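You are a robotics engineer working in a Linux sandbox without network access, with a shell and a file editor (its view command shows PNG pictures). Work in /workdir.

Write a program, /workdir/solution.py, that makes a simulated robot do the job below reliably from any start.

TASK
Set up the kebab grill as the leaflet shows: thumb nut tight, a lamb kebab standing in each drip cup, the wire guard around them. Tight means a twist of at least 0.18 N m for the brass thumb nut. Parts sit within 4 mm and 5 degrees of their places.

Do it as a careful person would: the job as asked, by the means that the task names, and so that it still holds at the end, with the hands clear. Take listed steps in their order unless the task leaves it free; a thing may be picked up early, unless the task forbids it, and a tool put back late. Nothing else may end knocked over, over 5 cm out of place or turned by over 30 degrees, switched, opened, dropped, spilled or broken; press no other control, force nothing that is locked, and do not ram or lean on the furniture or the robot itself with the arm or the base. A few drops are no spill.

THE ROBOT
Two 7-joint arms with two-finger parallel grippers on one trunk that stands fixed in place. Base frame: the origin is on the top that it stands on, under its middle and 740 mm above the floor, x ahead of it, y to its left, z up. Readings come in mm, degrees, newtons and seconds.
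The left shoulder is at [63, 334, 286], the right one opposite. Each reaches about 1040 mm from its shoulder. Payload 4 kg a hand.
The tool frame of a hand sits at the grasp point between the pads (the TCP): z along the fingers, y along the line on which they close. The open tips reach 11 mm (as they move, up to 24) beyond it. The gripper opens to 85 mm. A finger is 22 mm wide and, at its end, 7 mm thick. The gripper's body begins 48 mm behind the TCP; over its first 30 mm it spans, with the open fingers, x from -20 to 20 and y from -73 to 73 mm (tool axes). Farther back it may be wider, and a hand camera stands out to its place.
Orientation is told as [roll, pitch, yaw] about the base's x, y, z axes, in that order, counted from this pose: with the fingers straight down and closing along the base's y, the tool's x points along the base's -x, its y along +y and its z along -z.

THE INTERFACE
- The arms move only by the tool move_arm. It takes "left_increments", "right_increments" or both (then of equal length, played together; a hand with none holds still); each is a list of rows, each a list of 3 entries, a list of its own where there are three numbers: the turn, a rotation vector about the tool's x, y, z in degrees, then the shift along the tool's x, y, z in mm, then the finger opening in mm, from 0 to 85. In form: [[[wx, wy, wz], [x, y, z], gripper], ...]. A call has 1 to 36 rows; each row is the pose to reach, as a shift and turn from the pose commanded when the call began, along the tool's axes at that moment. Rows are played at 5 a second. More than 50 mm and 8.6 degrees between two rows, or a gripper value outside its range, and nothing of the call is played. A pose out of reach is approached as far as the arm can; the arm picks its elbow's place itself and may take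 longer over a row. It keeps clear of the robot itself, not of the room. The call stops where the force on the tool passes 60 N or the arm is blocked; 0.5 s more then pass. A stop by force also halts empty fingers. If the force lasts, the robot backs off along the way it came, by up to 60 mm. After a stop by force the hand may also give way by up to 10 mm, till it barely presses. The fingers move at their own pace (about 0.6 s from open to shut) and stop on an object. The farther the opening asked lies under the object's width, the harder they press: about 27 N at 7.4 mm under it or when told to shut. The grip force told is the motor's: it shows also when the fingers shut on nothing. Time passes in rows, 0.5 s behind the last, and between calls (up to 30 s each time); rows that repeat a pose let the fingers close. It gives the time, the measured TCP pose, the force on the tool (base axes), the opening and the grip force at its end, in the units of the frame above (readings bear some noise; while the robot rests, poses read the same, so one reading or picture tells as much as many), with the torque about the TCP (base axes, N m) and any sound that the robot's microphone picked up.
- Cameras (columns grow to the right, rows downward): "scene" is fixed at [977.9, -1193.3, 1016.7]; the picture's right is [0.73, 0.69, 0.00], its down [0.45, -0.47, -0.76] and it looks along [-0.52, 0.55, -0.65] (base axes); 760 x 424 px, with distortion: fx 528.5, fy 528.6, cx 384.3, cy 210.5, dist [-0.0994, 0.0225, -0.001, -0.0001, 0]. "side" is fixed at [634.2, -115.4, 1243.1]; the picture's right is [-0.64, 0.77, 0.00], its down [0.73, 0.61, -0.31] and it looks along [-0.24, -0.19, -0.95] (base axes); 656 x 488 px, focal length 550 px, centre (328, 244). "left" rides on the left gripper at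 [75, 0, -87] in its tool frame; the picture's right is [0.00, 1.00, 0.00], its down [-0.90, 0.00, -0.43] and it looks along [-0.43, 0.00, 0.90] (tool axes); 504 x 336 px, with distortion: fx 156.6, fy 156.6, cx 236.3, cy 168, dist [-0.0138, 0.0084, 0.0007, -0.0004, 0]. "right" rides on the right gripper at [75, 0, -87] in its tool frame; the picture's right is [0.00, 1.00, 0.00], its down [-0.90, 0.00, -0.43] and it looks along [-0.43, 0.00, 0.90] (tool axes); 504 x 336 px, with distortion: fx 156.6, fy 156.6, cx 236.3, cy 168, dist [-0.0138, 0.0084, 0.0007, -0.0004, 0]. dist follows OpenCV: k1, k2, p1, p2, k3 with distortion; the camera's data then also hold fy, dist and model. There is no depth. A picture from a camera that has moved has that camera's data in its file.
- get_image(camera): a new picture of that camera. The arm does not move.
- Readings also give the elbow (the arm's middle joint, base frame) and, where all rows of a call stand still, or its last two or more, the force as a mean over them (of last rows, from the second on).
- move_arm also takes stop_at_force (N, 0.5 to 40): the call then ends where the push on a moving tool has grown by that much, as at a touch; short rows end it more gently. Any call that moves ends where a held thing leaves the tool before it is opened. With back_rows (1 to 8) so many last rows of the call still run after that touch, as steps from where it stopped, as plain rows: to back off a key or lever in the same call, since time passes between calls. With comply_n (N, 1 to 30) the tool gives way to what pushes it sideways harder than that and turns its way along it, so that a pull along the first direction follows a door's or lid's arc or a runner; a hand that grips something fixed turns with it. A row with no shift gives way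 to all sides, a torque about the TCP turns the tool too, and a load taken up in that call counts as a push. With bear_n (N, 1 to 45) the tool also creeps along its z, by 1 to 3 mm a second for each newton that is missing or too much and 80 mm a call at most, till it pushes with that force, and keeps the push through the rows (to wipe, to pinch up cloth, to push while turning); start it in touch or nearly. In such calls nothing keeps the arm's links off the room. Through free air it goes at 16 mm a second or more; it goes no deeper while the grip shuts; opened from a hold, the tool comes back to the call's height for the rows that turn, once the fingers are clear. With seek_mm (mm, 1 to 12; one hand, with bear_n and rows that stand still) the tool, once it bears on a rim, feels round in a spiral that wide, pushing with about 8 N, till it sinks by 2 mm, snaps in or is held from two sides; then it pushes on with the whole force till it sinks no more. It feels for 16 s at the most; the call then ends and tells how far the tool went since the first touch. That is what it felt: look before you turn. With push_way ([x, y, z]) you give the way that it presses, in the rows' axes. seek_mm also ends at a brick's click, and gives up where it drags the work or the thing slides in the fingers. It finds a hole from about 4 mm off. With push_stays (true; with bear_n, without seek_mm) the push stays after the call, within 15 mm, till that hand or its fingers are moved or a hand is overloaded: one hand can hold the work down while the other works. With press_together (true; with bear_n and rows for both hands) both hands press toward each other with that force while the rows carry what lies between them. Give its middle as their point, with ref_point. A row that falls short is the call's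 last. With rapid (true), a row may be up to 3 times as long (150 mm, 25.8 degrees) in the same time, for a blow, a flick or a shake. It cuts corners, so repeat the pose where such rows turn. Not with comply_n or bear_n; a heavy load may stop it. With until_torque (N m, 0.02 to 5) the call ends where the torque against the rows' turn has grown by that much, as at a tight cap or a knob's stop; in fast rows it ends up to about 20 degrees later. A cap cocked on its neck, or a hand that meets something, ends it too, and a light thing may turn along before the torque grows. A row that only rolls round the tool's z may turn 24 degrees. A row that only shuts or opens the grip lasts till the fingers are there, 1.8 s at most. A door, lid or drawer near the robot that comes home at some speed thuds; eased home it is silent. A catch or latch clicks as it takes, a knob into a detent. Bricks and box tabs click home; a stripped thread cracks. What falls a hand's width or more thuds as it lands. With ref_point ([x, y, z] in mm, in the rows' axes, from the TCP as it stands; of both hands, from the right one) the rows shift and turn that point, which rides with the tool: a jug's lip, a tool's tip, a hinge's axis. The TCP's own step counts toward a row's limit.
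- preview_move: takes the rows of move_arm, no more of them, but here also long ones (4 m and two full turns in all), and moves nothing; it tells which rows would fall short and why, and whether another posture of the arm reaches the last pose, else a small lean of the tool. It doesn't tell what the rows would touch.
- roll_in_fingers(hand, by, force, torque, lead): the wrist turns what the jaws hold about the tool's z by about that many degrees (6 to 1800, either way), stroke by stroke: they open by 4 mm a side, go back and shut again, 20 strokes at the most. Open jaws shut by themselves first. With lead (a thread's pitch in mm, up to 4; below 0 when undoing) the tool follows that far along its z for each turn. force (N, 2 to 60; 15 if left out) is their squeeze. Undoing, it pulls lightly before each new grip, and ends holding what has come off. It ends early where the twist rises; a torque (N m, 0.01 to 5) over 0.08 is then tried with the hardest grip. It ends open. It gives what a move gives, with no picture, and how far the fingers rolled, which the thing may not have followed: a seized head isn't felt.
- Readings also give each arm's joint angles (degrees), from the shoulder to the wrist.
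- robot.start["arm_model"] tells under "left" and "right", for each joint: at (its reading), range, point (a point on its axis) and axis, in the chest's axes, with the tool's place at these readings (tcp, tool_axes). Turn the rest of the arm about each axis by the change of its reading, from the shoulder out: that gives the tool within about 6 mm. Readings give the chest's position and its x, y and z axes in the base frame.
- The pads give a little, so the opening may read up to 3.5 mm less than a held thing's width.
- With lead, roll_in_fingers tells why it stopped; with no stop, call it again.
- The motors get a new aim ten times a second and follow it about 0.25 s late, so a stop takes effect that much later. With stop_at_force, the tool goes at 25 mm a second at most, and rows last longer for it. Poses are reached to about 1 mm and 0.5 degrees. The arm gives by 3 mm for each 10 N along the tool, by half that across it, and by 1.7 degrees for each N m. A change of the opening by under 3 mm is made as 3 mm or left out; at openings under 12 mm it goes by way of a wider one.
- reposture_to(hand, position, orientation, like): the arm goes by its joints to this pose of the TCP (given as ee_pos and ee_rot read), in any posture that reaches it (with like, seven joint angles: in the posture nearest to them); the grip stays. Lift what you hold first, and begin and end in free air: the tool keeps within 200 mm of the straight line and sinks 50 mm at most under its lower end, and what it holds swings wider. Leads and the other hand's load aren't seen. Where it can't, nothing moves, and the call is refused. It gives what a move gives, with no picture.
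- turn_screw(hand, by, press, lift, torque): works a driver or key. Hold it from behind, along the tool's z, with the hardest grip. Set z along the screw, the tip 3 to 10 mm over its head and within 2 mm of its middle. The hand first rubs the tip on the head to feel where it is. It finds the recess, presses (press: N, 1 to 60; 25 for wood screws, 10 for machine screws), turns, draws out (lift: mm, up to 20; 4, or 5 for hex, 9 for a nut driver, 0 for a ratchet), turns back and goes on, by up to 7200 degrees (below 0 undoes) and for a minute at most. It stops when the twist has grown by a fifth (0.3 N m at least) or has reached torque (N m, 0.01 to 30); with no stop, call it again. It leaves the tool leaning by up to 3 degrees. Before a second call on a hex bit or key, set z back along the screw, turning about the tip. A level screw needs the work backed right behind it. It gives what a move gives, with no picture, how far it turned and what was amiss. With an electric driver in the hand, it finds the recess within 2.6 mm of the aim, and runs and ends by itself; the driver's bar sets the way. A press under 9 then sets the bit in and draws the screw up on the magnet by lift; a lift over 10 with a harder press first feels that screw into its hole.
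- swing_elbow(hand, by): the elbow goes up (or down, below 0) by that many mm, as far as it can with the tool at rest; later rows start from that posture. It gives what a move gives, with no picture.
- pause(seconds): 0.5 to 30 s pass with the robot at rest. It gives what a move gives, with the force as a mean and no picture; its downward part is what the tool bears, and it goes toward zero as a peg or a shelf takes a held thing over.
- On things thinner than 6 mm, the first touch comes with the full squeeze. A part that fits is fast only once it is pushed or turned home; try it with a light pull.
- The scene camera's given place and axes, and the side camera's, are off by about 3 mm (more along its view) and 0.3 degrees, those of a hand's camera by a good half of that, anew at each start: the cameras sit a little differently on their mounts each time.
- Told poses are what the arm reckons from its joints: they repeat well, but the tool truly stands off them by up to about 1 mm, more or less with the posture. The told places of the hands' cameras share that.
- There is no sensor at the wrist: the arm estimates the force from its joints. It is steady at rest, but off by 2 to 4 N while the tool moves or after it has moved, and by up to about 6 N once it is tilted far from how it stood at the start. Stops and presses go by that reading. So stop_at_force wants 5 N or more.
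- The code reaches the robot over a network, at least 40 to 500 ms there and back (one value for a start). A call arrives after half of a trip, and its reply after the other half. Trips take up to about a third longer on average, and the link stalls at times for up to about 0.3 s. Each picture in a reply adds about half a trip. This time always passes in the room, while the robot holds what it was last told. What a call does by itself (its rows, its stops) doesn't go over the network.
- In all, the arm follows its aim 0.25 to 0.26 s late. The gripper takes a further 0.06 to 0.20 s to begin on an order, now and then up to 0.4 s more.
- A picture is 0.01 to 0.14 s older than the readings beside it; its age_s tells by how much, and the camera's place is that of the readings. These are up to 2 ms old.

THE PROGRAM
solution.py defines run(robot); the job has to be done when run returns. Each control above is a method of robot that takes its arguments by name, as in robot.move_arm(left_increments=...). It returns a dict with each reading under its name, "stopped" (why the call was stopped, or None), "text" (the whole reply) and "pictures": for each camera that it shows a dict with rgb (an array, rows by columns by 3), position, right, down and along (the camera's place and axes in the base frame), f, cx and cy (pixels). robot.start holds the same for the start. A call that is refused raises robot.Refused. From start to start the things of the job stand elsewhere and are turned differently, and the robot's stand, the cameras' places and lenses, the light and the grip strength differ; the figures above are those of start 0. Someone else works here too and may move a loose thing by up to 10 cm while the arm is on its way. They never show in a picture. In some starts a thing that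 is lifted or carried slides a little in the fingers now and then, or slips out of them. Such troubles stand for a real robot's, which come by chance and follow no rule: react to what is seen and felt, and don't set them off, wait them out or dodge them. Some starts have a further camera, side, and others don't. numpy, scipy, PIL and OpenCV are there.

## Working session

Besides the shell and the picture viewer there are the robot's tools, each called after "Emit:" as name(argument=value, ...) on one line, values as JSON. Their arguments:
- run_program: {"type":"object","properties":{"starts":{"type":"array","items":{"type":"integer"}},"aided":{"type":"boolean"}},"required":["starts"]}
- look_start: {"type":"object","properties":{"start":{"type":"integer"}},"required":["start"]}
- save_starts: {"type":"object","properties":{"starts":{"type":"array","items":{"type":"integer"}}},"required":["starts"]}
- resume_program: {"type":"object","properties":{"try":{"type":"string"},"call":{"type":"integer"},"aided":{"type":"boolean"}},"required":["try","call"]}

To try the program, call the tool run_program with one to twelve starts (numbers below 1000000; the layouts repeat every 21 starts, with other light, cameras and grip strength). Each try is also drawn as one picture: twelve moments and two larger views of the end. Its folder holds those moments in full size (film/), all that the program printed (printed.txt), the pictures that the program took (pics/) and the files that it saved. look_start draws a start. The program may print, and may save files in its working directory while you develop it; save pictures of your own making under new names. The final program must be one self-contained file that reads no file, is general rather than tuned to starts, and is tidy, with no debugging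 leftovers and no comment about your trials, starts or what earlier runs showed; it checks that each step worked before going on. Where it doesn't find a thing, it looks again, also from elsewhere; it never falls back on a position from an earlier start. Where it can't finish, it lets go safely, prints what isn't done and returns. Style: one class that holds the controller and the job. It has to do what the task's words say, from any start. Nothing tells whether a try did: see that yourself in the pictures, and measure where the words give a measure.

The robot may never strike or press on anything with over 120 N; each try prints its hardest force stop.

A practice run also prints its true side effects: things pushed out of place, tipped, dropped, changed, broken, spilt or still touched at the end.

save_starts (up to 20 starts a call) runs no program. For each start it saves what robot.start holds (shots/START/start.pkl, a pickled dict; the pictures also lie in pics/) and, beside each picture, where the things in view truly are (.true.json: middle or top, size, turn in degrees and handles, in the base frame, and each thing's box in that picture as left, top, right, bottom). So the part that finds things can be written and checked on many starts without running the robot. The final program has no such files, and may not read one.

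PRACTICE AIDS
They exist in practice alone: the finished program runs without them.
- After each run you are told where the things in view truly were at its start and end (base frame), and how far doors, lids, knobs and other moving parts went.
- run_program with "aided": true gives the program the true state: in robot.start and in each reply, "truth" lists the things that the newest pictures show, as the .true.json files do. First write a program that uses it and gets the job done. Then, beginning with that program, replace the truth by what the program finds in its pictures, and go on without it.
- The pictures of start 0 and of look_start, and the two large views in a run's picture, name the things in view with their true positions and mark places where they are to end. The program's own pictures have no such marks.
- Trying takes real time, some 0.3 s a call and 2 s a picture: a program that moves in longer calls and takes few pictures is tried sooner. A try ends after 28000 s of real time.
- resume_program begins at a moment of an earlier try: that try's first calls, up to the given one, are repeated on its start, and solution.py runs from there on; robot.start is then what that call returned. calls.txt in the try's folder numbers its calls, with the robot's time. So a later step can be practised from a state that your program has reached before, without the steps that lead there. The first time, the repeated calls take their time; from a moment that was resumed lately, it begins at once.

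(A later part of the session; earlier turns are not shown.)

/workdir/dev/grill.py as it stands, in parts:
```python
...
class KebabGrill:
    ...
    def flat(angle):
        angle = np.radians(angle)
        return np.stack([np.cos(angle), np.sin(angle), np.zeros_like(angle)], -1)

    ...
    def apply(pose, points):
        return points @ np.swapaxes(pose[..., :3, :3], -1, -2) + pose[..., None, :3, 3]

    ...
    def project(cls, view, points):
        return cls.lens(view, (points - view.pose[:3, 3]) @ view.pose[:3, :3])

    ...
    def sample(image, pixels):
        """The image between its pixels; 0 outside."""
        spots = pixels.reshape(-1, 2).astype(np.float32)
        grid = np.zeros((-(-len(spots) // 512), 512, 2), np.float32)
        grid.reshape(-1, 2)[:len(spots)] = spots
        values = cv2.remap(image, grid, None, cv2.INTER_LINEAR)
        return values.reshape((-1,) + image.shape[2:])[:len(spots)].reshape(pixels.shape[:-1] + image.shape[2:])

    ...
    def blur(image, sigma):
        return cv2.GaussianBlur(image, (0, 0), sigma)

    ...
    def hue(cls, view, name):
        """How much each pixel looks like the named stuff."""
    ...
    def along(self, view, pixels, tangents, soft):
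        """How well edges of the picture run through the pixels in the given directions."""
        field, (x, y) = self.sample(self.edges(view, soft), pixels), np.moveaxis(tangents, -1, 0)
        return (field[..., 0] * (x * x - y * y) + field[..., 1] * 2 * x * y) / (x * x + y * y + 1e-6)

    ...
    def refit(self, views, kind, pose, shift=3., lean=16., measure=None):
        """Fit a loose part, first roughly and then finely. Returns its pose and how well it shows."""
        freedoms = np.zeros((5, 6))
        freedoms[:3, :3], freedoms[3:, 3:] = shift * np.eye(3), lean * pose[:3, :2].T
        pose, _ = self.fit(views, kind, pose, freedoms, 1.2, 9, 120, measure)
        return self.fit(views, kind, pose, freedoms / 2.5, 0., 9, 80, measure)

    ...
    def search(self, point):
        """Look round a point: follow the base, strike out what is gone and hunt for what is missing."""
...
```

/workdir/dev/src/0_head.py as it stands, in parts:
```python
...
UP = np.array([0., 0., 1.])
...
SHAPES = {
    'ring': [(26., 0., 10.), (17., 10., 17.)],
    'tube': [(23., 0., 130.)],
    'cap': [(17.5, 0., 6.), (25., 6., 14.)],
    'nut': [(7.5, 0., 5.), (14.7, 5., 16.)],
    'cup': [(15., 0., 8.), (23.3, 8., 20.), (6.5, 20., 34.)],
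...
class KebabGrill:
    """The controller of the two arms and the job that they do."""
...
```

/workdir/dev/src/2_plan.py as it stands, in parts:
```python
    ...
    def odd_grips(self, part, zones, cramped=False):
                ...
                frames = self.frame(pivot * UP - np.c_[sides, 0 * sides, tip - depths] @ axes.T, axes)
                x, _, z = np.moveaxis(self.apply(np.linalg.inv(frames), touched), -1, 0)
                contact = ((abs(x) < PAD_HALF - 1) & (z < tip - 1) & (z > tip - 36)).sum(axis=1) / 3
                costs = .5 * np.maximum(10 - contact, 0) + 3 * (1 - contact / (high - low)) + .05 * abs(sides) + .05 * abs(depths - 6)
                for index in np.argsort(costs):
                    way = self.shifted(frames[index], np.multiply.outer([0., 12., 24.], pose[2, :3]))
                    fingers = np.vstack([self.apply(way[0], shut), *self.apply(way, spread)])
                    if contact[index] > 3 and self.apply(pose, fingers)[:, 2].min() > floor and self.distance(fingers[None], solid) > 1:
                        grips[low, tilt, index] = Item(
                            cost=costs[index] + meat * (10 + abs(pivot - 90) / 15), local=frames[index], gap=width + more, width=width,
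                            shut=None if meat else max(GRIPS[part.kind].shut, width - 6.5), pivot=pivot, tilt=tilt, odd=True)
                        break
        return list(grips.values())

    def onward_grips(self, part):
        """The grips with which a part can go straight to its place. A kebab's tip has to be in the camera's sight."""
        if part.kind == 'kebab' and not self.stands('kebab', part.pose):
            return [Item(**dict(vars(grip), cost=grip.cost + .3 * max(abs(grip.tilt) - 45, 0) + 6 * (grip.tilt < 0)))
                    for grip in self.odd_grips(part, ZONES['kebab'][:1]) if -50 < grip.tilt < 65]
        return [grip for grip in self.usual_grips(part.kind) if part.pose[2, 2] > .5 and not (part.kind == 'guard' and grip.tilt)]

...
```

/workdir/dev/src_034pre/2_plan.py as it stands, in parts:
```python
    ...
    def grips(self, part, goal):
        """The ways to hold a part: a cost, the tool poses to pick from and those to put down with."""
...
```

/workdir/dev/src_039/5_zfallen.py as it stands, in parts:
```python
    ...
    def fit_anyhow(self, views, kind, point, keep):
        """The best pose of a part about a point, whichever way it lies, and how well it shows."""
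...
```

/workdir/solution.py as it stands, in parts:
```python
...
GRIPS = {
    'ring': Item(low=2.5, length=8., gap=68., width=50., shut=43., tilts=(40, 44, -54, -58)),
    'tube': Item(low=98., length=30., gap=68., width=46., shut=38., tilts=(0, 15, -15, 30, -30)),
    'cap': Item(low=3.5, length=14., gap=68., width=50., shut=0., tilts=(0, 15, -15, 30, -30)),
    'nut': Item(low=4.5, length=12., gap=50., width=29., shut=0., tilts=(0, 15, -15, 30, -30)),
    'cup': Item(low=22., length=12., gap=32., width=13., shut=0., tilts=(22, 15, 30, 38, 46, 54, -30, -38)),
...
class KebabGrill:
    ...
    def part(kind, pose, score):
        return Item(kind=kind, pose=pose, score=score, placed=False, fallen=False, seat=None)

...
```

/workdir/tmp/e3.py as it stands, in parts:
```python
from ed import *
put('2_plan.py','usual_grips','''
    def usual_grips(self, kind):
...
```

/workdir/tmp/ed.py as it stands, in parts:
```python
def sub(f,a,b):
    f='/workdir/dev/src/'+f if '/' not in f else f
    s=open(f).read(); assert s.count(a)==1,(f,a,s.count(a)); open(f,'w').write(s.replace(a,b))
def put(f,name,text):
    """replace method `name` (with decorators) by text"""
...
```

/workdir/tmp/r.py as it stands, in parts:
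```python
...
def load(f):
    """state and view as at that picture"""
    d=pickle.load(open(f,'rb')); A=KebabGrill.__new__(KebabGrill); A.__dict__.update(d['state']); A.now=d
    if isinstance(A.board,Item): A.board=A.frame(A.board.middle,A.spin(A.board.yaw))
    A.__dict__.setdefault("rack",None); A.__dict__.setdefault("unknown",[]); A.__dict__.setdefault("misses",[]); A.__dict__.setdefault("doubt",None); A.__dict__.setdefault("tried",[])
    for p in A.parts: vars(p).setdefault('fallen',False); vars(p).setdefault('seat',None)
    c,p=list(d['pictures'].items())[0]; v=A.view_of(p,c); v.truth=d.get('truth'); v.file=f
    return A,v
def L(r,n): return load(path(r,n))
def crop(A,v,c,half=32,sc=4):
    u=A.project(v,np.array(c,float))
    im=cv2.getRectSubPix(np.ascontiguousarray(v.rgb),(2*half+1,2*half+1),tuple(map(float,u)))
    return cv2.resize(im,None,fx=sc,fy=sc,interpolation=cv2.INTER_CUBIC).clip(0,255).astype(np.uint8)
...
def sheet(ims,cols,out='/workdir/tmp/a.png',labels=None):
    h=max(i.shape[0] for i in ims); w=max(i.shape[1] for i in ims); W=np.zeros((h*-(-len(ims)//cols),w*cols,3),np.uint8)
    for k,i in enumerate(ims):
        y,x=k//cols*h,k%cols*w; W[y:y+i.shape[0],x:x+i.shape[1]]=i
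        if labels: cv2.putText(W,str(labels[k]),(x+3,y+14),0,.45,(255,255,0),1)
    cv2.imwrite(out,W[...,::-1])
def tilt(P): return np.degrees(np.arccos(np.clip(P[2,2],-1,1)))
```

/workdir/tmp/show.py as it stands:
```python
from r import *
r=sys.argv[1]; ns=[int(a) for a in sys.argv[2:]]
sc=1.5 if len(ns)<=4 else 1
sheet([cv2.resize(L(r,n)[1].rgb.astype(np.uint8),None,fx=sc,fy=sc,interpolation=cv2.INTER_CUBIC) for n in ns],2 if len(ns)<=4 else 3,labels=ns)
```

```bash
cd /workdir/runs; grep -v 'no way' 040_start54/log.txt | grep -B3 -A40 -m1 'choose nut' | cut -c1-220; cat 040_start54/printed.txt; grep -h 'hold 11[67]' 040_start48/log.txt
```

```text
[253|24] lower height 0.4 op 49.2 F [0.1, -2.0, 0.6] stop stopped in row 4 (left hand) 
[259|24] track 36 [245.7 599.8   0. ] 0.2 went 1.2 
[259|24] seated 36 cap[246.  598.4 182. ]/0 [ 0.2 -1.4  0. ] [61.] 
[259|24] == choose nut[148.7 241.3  -0. ]/9 seat None left score 8.4 lean 38>30 
[265|24] examine [37] nut[151.7 241.1   0. ]/0 moved [ 2.9 -0.2  0. ] [94.]
[266|24] examine [37, 38] nut[151.7 241.3   0. ]/0 moved [0.1 0.2 0. ] [94. 94.]
[277|25] !! take raised RuntimeError('the fingers did not get hold of the nut')
[288|25] track 39 [244.9 599.1   0. ] 0.1 went 1.2 
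[288|26] anyhow 42 3 nut[130.9 304.    0.1]/7 mid [131.6 303.4   8.1] 0.77
[288|27] anyhow 42 3 nut[300.2 501.5  14.7]/61 mid [296.5 507.4  18.7] 0.47
[288|28] anyhow 42 3 nut[235.8 488.5  12.8]/60 mid [236.3 495.4  16.7] 0.35
[288|29] anyhow 42 3 nut[295.2 294.2  20.8]/69 mid [294.9 301.7  23.6] -0.06
[288|29] anyhow 42 1 nut[377.9 293.9  20.3]/65 mid [378.9 301.1  23.7] 0.11
[288|30] anyhow 42 1 nut[388.9 173.5  14.6]/28 mid [385.2 173.4  21.7] 0.28
[309|31] anyhow 45 3 nut[130.8 304.1  18.1]/171 mid [129.7 304.   10.2] 0.68
[309|31] -- search [151.7 241.3   8. ] 45 fallen ['nut[130.8 304.1  18.1]/171'] missing []
[309|37] == choose nut[130.8 304.1  18.1]/171 RELAY nut[148.  180.   15.2]/90 right score -5.0 lean 60>38 ODD w29
[320|37] examine [46] nut[131.7 303.   18.1]/171 moved [ 0.8 -1.1  0. ] [65.]
[324|37] examine [46, 47] nut[132.1 303.1  18.1]/171 moved [0.5 0.2 0. ] [64. 63.]
[334|37] take ok op 28.0 F [2.4, 1.8, 0.4] stop 
[347|37] -- set_down 47 nut[149.4 181.9  15.2]/90
[359|38] track 48 [243.8 599.3   0. ] 0.2 went 1.2 
[359|39] anyhow 51 3 nut[130.8 179.7  15.5]/80 mid [138.7 180.7  16.9] 0.36
[359|40] anyhow 51 2 nut[369.5 -60.    9.9]/50 mid [366.6 -54.7  15.1] 0.37
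[359|40] anyhow 51 2 nut[295.9 299.9  18.6]/60 mid [295.7 306.8  22.7] 0.24
[359|41] anyhow 51 3 nut[316.6 264.5  22.3]/69 mid [323.3 261.1  25.2] 0.28
[359|41] anyhow 51 1 nut[332.4 154.3  22.1]/80 mid [332.8 162.2  23.5] 0.48
[359|42] anyhow 51 1 nut[411.5 -70.3  11.1]/55 mid [407.9 -64.9  15.7] 0.43
[381|43] anyhow 54 3 nut[151.  182.5  18. ]/98 mid [143.2 181.7  16.9] 0.38
[408|45] anyhow 57 3 nut[333.7 156.4  24.9]/90 mid [333.6 164.4  25. ] 0.21
[419|47] anyhow 60 3 nut[401.2 -67.    5.3]/31 mid [403.  -63.2  12.1] 0.34
[427|49] anyhow 63 3 nut[369.8 -51.1  22.6]/156 mid [366.8 -52.5  15.3] 0.37
[427|49] -- search [141.4 182.   15.2] 63 fallen ['nut[151.  182.5  18. ]/98'] missing []
[427|52] wander 5
[427|53] wander 5
[427|54] wander 4
[427|55] wander 4
[427|57] wander 4
[427|59] == choose nut[151.  182.5  18. ]/98 RELAY nut[143.3  79.4   5.1]/25 right score 9.4 lean 23>50 ODD w29
[454|59] examine [64] nut[151.4 183.5  18. ]/98 moved [0.4 1.  0. ] [40.]
[457|59] examine [64, 65] nut[151.4 183.4  18. ]/98 moved [-0.  -0.1  0. ] [40. 36.]
[465|59] take ok op 27.6 F [0.3, 1.1, -0.2] stop 
[477|59] -- set_down 65 nut[145.   81.    4.9]/25
[491|60] track 66 [243.8 599.3   0. ] 0.2 went 0.0 
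PLAN {'nut': 1, 'kebab': 1, 'guard': 1}
DROP kebab [304. 752. 141.] t 1431
DROP guard [287. 976. 126.] t 1815
[1207|89] hold 116 foot moved [ 0.5 -0.5  1.6] turned [ 0.1 -0.4 -0.1] 36 score 41 
[1215|90] hold 117 foot moved [-0.4 -0.5  0.2] turned [ 0.1  0.1 -0.1] 34 score 43 
```

```bash
cd /workdir/tmp; python show.py 040_start54 37 38 39 40; awk '$2>258 && $2<279' ../runs/040_start54/calls.txt; grep -h 'choose nut' ../runs/03[5-9]*/log.txt ../runs/040*/log.txt | grep -v RELAY | cut -c1-120
```

```text
145 259.3 s move_arm
146 259.4 s get_image
147 262.6 s move_arm
148 264.8 s move_arm
149 264.9 s get_image
150 266.5 s move_arm
151 266.6 s get_image
152 268.9 s move_arm
153 269.7 s move_arm
154 271.9 s move_arm
155 273.7 s move_arm
156 275.7 s move_arm
157 277.1 s move_arm
[287|45] == choose nut[ 337.6 -616.3    9.6]/2 seat None right score 13.0 lean 2>0 
[256|20] == choose nut[ 299.2 -699.3    0.5]/9 seat None right score 11.9 lean 24>15 
[318|24] == choose nut[ 134.  -461.2   -0.8]/8 seat None right score 11.0 lean 35>30 
[234|27] == choose nut[ 162.5 -733.2   -0.5]/7 seat None right score 11.9 lean 9>15 
[258|26] == choose nut[ 442.7 -723.3    9.1]/6 seat None right score 13.1 lean 6>0 
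[263|32] == choose nut[150.1 242.   -1.6]/8 seat None left score 8.4 lean 38>30 
[258|31] == choose nut[297.2 239.3   8.2]/3 seat None left score 11.9 lean 18>15 
[301|28] == choose nut[ 254.4 -565.9    9. ]/1 seat None right score 11.8 lean 14>15 
[306|33] == choose nut[ 212.6 -761.4   -0.7]/5 seat None right score 12.5 lean 5>0 
[318|28] == choose nut[ 389.2 -160.2   -1. ]/3 seat None left score 13.0 lean 3>0 
[239|29] == choose nut[ 352.6 -798.3    0.1]/8 seat None right score 13.0 lean 8>0 
[477|96] == choose nut[ 383.3 -624.2    9.7]/3 seat None right score 12.5 lean 3>0 
[262|31] == choose nut[ 265.8 -669.     9.3]/3 seat None right score 13.0 lean 3>0 
[268|27] == choose nut[ 424.1 -652.6    6.9]/40 seat None right score 11.0 lean 40>0 
[286|29] == choose nut[ 162.2 -625.1    3.1]/21 seat None right score 11.6 lean 14>15 
[278|23] == choose nut[ 161.8 -732.4   -0.1]/9 seat None right score 12.5 lean 9>0 
[320|28] == choose nut[ 134.7 -461.1   -0.5]/6 seat None right score 11.0 lean 29>30 
[260|23] == choose nut[ 463.7 -694.1    8.7]/1 seat None right score 13.1 lean 1>0 
[285|20] == choose nut[ 175.3 -165.3    9.8]/5 seat None left score 13.1 lean 5>0 
[252|24] == choose nut[ 337.7 -617.4    9.1]/2 seat None right score 13.0 lean 2>0 
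[557|82] == choose nut[ 185.6 -624.1    0.9]/8 seat None right score 11.8 lean 23>15 
[227|24] == choose nut[ 485.  -774.1   -1.2]/6 seat None right score 13.1 lean 6>0 
[292|27] == choose nut[298.4 240.    8.2]/5 seat None left score 11.8 lean 20>15 
[374|53] == choose nut[ 263.2 -711.8    8.7]/3 seat None right score 13.0 lean 3>0 
[327|24] == choose nut[ 255.7 -567.5    7.1]/4 seat None right score 11.8 lean 11>15 
[235|23] == choose nut[ 298.9 -702.     0.5]/8 seat None right score 11.9 lean 23>15 
[348|35] == choose nut[ 163.8 -624.9    3.6]/28 seat None right score 11.6 lean 16>15 
[382|22] == choose nut[ 388.  -161.8   -0.9]/4 seat None left score 13.0 lean 4>0 
[307|19] == choose nut[ 427.4 -651.9    4.9]/28 seat None right score 13.0 lean 28>0 
[218|19] == choose nut[ 442.2 -721.     8.9]/4 seat None right score 13.1 lean 4>0 
[281|28] == choose nut[ 428.6 -482.4   10.1]/5 seat None right score 12.8 lean 5>0 
[284|25] == choose nut[ 213.8 -760.8   -1.2]/4 seat None right score 12.5 lean 4>0 
[333|33] == choose nut[ 259.  -704.3    9.5]/0 seat None right score 12.6 lean 0>0 
[259|19] == choose nut[ 352.7 -797.3   -1.2]/2 seat None right score 13.1 lean 2>0 
[325|21] == choose nut[ 135.3 -461.3   -1. ]/4 seat None right score 11.0 lean 31>30 
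[291|24] == choose nut[ 384.  -624.     9.5]/3 seat None right score 12.6 lean 3>0 
[349|32] == choose nut[ 383.7 -500.6    9.9]/5 seat None right score 7.3 lean 20>15 
[284|21] == choose nut[ 267.4 -668.5    8.8]/1 seat None right score 13.0 lean 1>0 
[226|21] == choose nut[ 162.3 -626.     3.4]/22 seat None right score 11.6 lean 14>15 
[302|41] == choose nut[ 287.1 -567.4   10.7]/4 seat None right score 5.1 lean 12>15 
[259|24] == choose nut[148.7 241.3  -0. ]/9 seat None left score 8.4 lean 38>30 
[749|102] == choose nut[395.7 527.8  -0. ]/2 seat None left score 13.0 lean 2>0 
[303|31] == choose nut[ 337.6 -617.    10.7]/3 seat None right score 13.0 lean 3>0 
[278|21] == choose nut[ 254.1 -566.7    8.3]/1 seat None right score 11.8 lean 14>15 
[337|29] == choose nut[ 254.8 -566.2    9.6]/2 seat None right score 11.8 lean 14>15 
```

View /workdir/tmp/a.png

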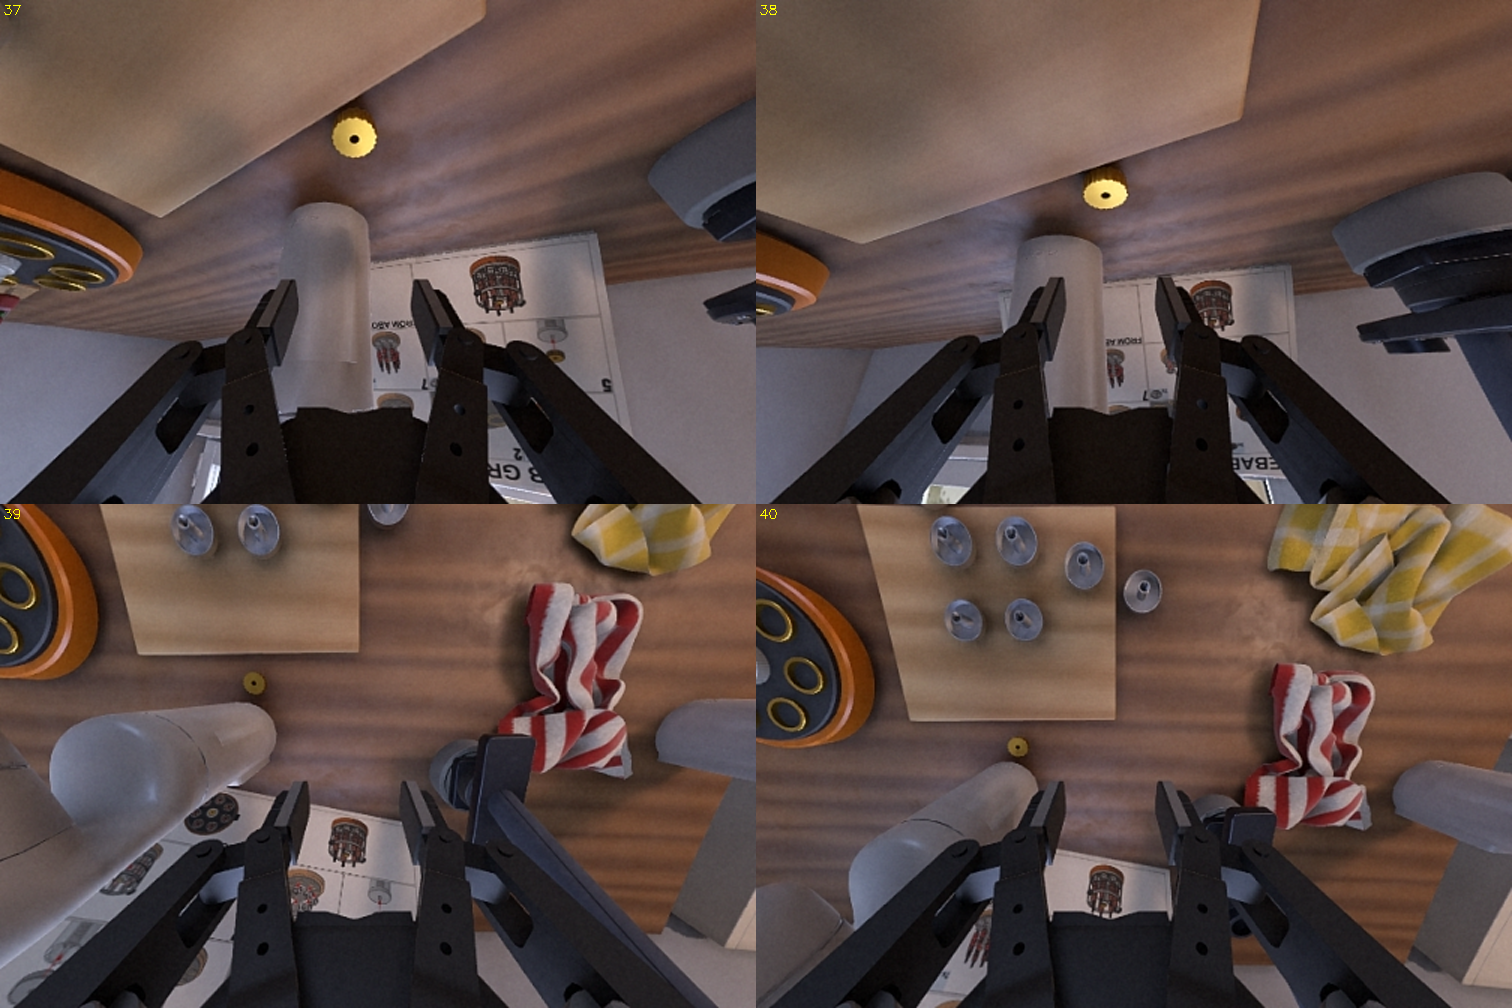

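```bash
cd /workdir/tmp; cat > t16.py <<'E'
from r import *
ims=[];lab=[]
for n in (39,40,41,42,43,44,45,46,47):
    A,v=L('040_start54',n)
    ims.append(crop(A,v,[131,304,10],24,6)); lab.append(n)
for n in (52,53,54,64,65):
    A,v=L('040_start54',n)
    ims.append(crop(A,v,[145,182,12],24,6)); lab.append(n)
sheet(ims,5,labels=lab)
E
python t16.py; cat ../dev/src/5_zfallen.py
```

```text
    # ---------------------------------------------------------------- finding what has fallen

    def outline(self, view, kind, poses, soft=0.):
        """How well the edges and the hole of a small part show at each of the poses, whichever way up it lies."""
        local = (np.linalg.inv(view.pose) @ poses).astype(np.float32)
        eye = np.linalg.inv(local)[:, None, :3, 3]
        points, steps = [], []
        for radius, low, high in SHAPES[kind]:
            rim = radius * self.flat(np.linspace(0., 360., int(6 + .8 * radius), endpoint=False)) + 0 * eye
            graze = np.degrees(np.arccos(np.minimum(radius / np.hypot(eye[..., 0], eye[..., 1]), 1.)))
            heights = np.linspace(low, high, 5)[1:-1, None] * UP
            points += [rim + low * UP, rim + high * UP]
            points += [radius * self.flat(self.bearing(eye) + side * graze) + heights for side in (-1, 1)]
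            steps += 2 * [np.cross(UP, rim) * 2 * np.pi / rim.shape[1]] + 2 * [0 * (eye + heights) + (high - low) / 3 * UP]
        points, steps = (np.concatenate(rows, axis=1).astype(np.float32) for rows in (points, steps))
        rays, shown = eye - points, True
        nearest = -np.sum((points * rays)[..., :2], -1) / (np.sum(rays[..., :2] ** 2, -1) + 1e-6)
        for radius, low, high in SHAPES[kind]:
            enter, leave = np.sort([(z - points[..., 2]) / (rays[..., 2] + 1e-9) for z in (low + .3, high - .3)], axis=0)
            passing = points + np.clip(nearest, np.maximum(enter, 0), leave)[..., None] * rays
            shown &= (leave <= 0) | (np.hypot(passing[..., 0], passing[..., 1]) > radius - .3)
        pixels = self.lens(view, self.apply(local, points))
        tangents = self.lens(view, self.apply(local, points + steps / 10)) - pixels
        weights = shown * np.linalg.norm(tangents, axis=-1)
        edges = (weights * self.along(view, pixels, tangents, soft)).sum(axis=1) / (weights.sum(axis=1) + 1e-6)
        height, inner, outer, _ = MARKS[kind].hole
        face = (eye[..., 2:] > height / 2) * height * UP
        hole, wall = (self.sample(self.hue(view, 'light'), self.lens(view, self.apply(local, radius * self.flat(np.arange(0., 360., 45.)) + face)))
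                      for radius in (inner, outer))
        square = (eye[:, 0, 2] - height / 2) / np.linalg.norm(eye[:, 0], axis=1)
        share = .2 * np.clip(2 * (square if kind == 'cup' else abs(square)) - .4, 0, 1)
        sunk = self.sunk(poses, self.part_points(kind), -3.)
        return ((edges + share * np.tanh((wall - hole) / .3).mean(axis=1)) / (1 + .8 * share)
                - .04 * np.clip(sunk - .7, 0, 10) - .01 * np.clip(-sunk - 2, 0, 10))

    def stripes(self, view, kind, poses, soft=0.):
        """How well a kebab shows from the side at each of the poses: its meat, slices, handle and steel tip."""
        foot, axis = poses[:, None, :3, 3], poses[:, None, :3, 2]
        across = np.cross(axis, view.pose[:3, 3] - foot)
        across /= np.linalg.norm(across, axis=-1, keepdims=True)

        def seen(stuff, heights, sides, bulge=0.):
            height, side = (grid.reshape(-1, 1) for grid in np.meshgrid(heights, sides))
            points = foot + height * axis + side * across + bulge * np.cross(across, axis)
            return self.sample(self.hue(view, stuff) if stuff else self.in_sight(view), self.project(view, points))

        tip, cubes = np.linspace(3., 27., 5), (np.r_[CUBES - 4, CUBES + 4], [-7., 0., 7.], 9.)
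        gain = 1 / (.4 + .6 * seen(None, *cubes).mean(axis=1))
        meat = gain * (seen('meat', *cubes).mean(axis=1) - seen('meat', CUBES, [-17., 17.]).mean(axis=1) / 2)
        slices = (seen('green', [59., 62.], [-6., 0., 6.], 12.) + np.clip(2 * seen('brass', [117., 120.], [-6., 0., 6.], 12.) - .4, 0, 1)).mean(axis=1) / 2
        handle = seen('black', np.linspace(152., 176., 5), [-3., 3.]).mean(axis=1)
        steel = np.tanh((seen('steel', tip, [0., 0.]) - seen('steel', tip, [-5., 5.])) / .3).mean(axis=1)
        sunk, aloft = self.sunk(poses, self.part_points(kind), -np.inf), -self.sunk(poses, self.part_points(kind), 15.)
        shows = .35 * meat + .2 * gain * slices + .1 * handle + .15 * steel + .3 * self.match(view, kind, poses, soft) * np.clip(3 * meat, 0, 1)
        return shows * np.minimum(.6 + 4 * slices, 1) - .015 * np.clip(sunk - .7, 0, 6) - .008 * np.clip(aloft - 20, 0, 40)

    def lying(self, kind, middles, axes):
        """Poses of a part with its middle and its axis as given."""
        return self.frame(middles - SHAPES[kind][-1][2] / 2 * axes, self.turn(self.swing(UP, axes)))

    def fit_anyhow(self, views, kind, point, keep):
        """The best pose of a part about a point, whichever way it lies, and how well it shows."""
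        measure, chance = self.stripes if kind == 'kebab' else self.outline, np.random.default_rng(0)
        count, lowest, scatter = (240, -.5, 6.) if kind == 'kebab' else (40, -1., 4.)
        rises = np.linspace(1., lowest, count)[:, None]
        axes = (self.flat(137.5 * np.arange(count)) * np.sqrt(1 - rises ** 2) + rises * UP)[:, None]
        offsets = chance.normal(0., scatter, (count, 30, 3)) + (kind == 'kebab') * chance.uniform(-45., 45., (count, 30, 1)) * axes
        poses = self.lying(kind, point + offsets, axes + 0 * offsets)
        scores = sum(measure(view, kind, poses.reshape(-1, 4, 4), 1.5) for view in views).reshape(count, -1)
        guesses = [poses[index, scores[index].argmax()] for index in np.argsort(-scores.max(axis=1))[:keep]]
        fits = [self.refit(views, kind, guess, *((5., 7.) if kind == 'kebab' else (3., 14.)), measure) for guess in guesses]
        pose, score = max(fits, key=lambda fit: fit[1])
        flipped = self.lying(kind, pose[:3, 3] + SHAPES[kind][-1][2] / 2 * pose[:3, 2], -pose[:3, 2])
        fits = sorted([(pose, score), self.refit(views, kind, flipped, 3., 6., measure)], key=lambda fit: fit[0][2, 2])
        pose, score = max(fits, key=lambda fit: fit[1])
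        if kind == 'nut' and abs(pose[2, 2]) > .85:
            pose = fits[not self.collared(views, fits[0][0])][0]
        if kind == 'kebab':
            return pose, score
        brass = self.brassy(views, kind, pose)
        return pose, score - (max(.7 - brass, 0.) / 2 if kind == 'nut' else 1.5 * max(brass - .08, 0.))

    def collared(self, views, pose):
        """Whether the faint rim of the nut's collar shows, as it does when the nut lies upside down."""
        rim = self.apply(pose, SHAPES['nut'][0][0] * self.flat(np.arange(0., 360., 12.)))
        rims = [(view, self.project(view, rim)) for view in views]
        return np.mean([self.along(view, rim, np.roll(rim, 1, axis=0) - np.roll(rim, -1, axis=0), 0.) for view, rim in rims]) > .07

    def brassy(self, views, kind, pose):
        """The share of brass inside the outline of a supposed part; an empty seat looks much like a cup or the nut."""
        radius, low, high = max(SHAPES[kind])
        rings = np.multiply.outer([.55, .7, .85], radius * self.flat(np.arange(0., 360., 20.))).reshape(-1, 3)
        points = self.apply(pose, rings + (low + high) / 2 * UP)
        return np.mean([self.sample(self.hue(view, 'brass'), self.project(view, points)) > np.median(self.hue(view, 'brass')) + .15
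                        for view in views])

    def unhidden(self, view):
        """The picture with the known kebabs blotted out."""
        blots = np.zeros(view.rgb.shape[:2], np.uint8)
        for part in self.parts:
            for radius, low, high in SHAPES['kebab'][1:] * (part.kind == 'kebab'):
                around = (radius + 2.5) * self.flat(np.arange(0., 360., 30.))
                pixels = self.project(view, self.apply(part.pose, np.r_[around + low * UP, around + (high + 2) * UP]))
                if np.sum(pixels[:, 0] > -99) > 12:
                    cv2.fillConvexPoly(blots, cv2.convexHull(pixels[pixels[:, 0] > -99].round().astype(np.int32)), 1)
        return Item(**{name: getattr(view, name) for name in ('camera', 'pose', 'focal', 'centre', 'dist')},
                    rgb=np.where(blots[..., None], np.median(view.rgb, axis=(0, 1)), view.rgb),
                    sight=self.in_sight(view) * (1 - cv2.dilate(blots, np.ones((3, 3)))))

    def suspects(self, kind, views, grid):
        """Spots where something like a missing part lies, the likeliest first."""
        views = [self.unhidden(view) for view in views]
        if kind == 'kebab':
            heights = np.array([20., 45., 70., 100., 130.])
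            scores = [self.blur(self.mosaic(views, grid + height * UP, 'meat') ** 2, 3.) for height in heights]
            return self.peaks(np.max(scores, axis=0), grid + heights[np.argmax(scores, axis=0), None] * UP, .03, 4)
        points = grid + (self.floor(grid) + (12. if kind == 'nut' else 17.))[..., None] * UP
        radius, stuff, sign = (14.5, 'brass', 1.) if kind == 'nut' else (23.5, 'warmth', -1.)
        scores = self.disc_map(views, points, radius, stuff, sign)
        for stuff, sign in ((stuff, sign), ('steel', 2.5 * (kind != 'nut'))):
            image = sign * self.mosaic(views, points, stuff)
            blobs = cv2.morphologyEx(self.blur(image, radius / 12), cv2.MORPH_TOPHAT, np.ones((int(radius * .7) | 1,) * 2))
            scores += .3 * np.tanh(blobs / (.15 if sign < 2 else 2.))
        for part in self.parts:
            scores[np.linalg.norm((grid - self.middle(part))[..., :2], axis=-1) < 22] = 0.
        return self.peaks(scores, points, .3, 6)
```

View /workdir/tmp/a.png

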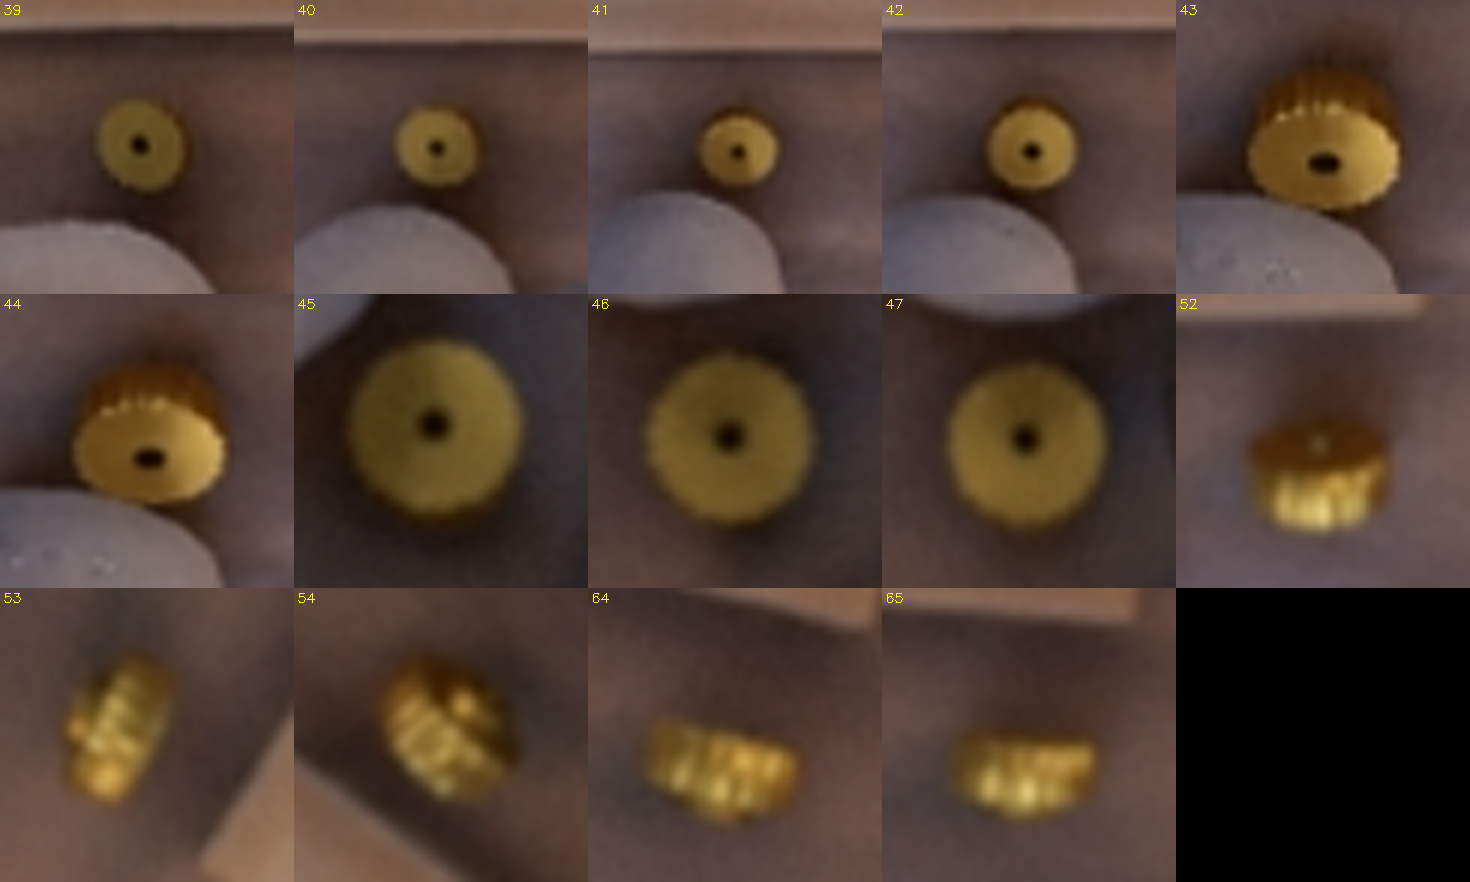

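```bash
cd /workdir/tmp; cat > t17.py <<'E'
from r import *
import re
cases=[]
for f in sorted(glob.glob('/workdir/runs/0[2-4][0-9]_start*/log.txt')):
    d=f[:-8]
    for l in open(f):
        m=re.search(r'anyhow (\d+) (\d) nut\[(.*?)\]/(\d+) mid \[(.*?)\] (\S+)',l)
        if not m: continue
        n=int(m[1]); t=int(m[4]); mid=np.array(m[5].split(),float)
        if float(m[6])<.45 or 35<t<145: continue
        try: fs=[glob.glob(f'{d}/{k:03d}_*.pkl')[0] for k in (n-2,n-1,n)]
        except IndexError: continue
        if not all('inspect' in x for x in fs): continue
        cases.append((fs,mid,t,float(m[6])))
print(len(cases))
pickle.dump(cases,open('nuts.pkl','wb'))
ims=[];lab=[]
for i,(fs,mid,t,s) in enumerate(cases):
    for f in fs:
        A,v=load(f); ims.append(crop(A,v,mid,20,4)); lab.append(f'{i} {f[14:25]} {t}')
sheet(ims,9,labels=lab)
E
python t17.py
```

```text
9
```

View /workdir/tmp/a.png

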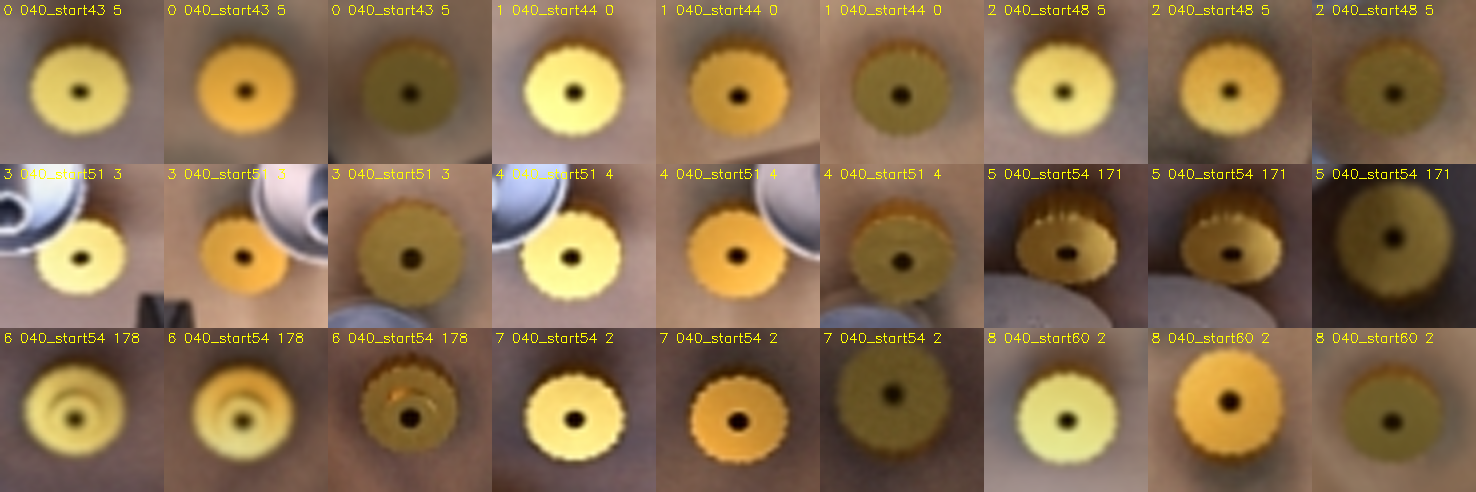

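```bash
cd /workdir/tmp; cat > e.py <<'E'
from ed import *
put('5_zfallen.py','collared','''
    def collared(self, views, pose):
        """Whether the nut's hole stands out of its upper face, as it does when the nut lies upside down."""
        rim, rises = SHAPES['nut'][1][0] * self.flat(np.arange(0., 360., 12.)) + 16 * UP, np.arange(-3., 9., .5)

        def face(view, _, poses, soft):
            pixels = self.project(view, self.apply(poses, rim))
            return self.along(view, pixels, np.roll(pixels, 1, axis=1) - np.roll(pixels, -1, axis=1), soft).mean(axis=1)

        axis = self.apply(self.refit(views, 'nut', pose, 2., 3., face)[0], (16 + rises[:, None]) * UP)
        shades = sum(self.sample(self.blur(self.hue(view, 'light'), 1.), self.project(view, axis)) for view in views)
        return rises[shades.argmin()] > 2.7
''')
sub('5_zfallen.py',"pose = fits[not self.collared(views, fits[0][0])][0]","pose = fits[not self.collared(views, fits[1][0])][0]")
E
python e.py; cd ..; python dev/build.py; cd tmp; cat > t18.py <<'E'
from r import *
import inspect as I, textwrap
src=textwrap.dedent(I.getsource(KebabGrill.collared)).replace("return rises[shades.argmin()] > 2.7","print('   rise',rises[shades.argmin()],'face z',axis[6,2].round(1));return rises[shades.argmin()] > 2.7")
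ns={}; exec(src,vars(grill),ns); KebabGrill.collared=ns['collared']
for i,(fs,mid,t,s) in enumerate(pickle.load(open('nuts.pkl','rb'))):
    V=[load(f) for f in fs]; A=V[-1][0]; vs=[v for _,v in V]
    for d in ([0,0,0],[2,-2,1]):
        P,sc=A.fit_anyhow(vs,'nut',mid+d,5); print(i,t,'->',round(tilt(P)),P[:3,3],round(sc,2))
E
python t18.py
```

```text
   rise 1.0 face z 23.7
0 5 -> 4 [ 428.7 -482.1    9.9] 0.75
   rise 1.0 face z 23.6
0 5 -> 2 [ 428.8 -481.7    9.7] 0.75
   rise 0.5 face z 24.0
1 0 -> 0 [ 259.1 -704.3    9.5] 0.75
   rise 0.5 face z 24.0
1 0 -> 0 [ 259.1 -704.4    9.7] 0.75
   rise 0.5 face z 23.8
2 5 -> 4 [ 383.7 -500.6    9.9] 0.73
   rise -0.5 face z 24.3
2 5 -> 5 [ 383.7 -500.7    9.9] 0.73
   rise -1.0 face z 25.9
3 3 -> 7 [ 288.2 -565.    10.6] 0.68
   rise -1.0 face z 25.9
3 3 -> 7 [ 288.2 -565.1   10.5] 0.68
   rise 0.5 face z 25.7
4 4 -> 4 [ 287.1 -567.4   10.7] 0.66
   rise 0.5 face z 25.7
4 4 -> 3 [ 287.2 -567.3   10.6] 0.66
   rise 1.0 face z 13.4
5 171 -> 7 [129.9 303.4   0.2] 0.68
   rise 1.0 face z 13.5
5 171 -> 7 [129.8 303.4   0.2] 0.68
   rise 4.5 face z 11.3
6 178 -> 177 [141.   81.7  17.1] 0.59
   rise 4.5 face z 11.1
6 178 -> 177 [141.   81.6  17.2] 0.59
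   rise 1.0 face z 14.7
7 2 -> 2 [395.8 527.8  -0.1] 0.72
   rise 1.0 face z 14.7
7 2 -> 2 [395.7 527.8  -0.2] 0.72
   rise 1.0 face z 22.7
8 2 -> 2 [ 255.  -566.2    9.5] 0.74
   rise 1.0 face z 22.7
8 2 -> 2 [ 255.1 -566.2    9.5] 0.74
```

```bash
cd /workdir/tmp; cat > e.py <<'E'
from ed import *
sub('2_plan.py',"""                        grips[low, tilt, index] = Item(
                            cost=costs[index] + meat * (10 + abs(pivot - 90) / 15), local=frames[index], gap=width + more, width=width,
                            shut=None if meat else max(GRIPS[part.kind].shut, width - 6.5), pivot=pivot, tilt=tilt, odd=True)
""","""                        droops = part.kind == 'kebab' and not meat and not -50 < tilt < 65
                        grips[low, tilt, index] = Item(
                            cost=costs[index] + meat * (10 + abs(pivot - 90) / 15) + 20 * droops, local=frames[index], gap=width + more,
                            width=width, shut=None if meat else max(GRIPS[part.kind].shut, width - 6.5), pivot=pivot, tilt=tilt, odd=True)
""")
sub('2_plan.py',"cost=grip.cost + .3 * max(abs(grip.tilt) - 45, 0) + 6 * (grip.tilt < 0)))","cost=grip.cost + .2 * max(abs(grip.tilt) - 45, 0) + 5 * (grip.tilt < 50)))")
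E
python e.py; cd ..; python dev/build.py; python -c "import ast;ast.parse(open('solution.py').read())"; tail -3 solution.py; df -h /workdir | tail -1; du -sh runs
```

```text
CAP = 2600
_trace()
/dev/vda        252G  9.9G   72G  13% /
8.1G	runs
```

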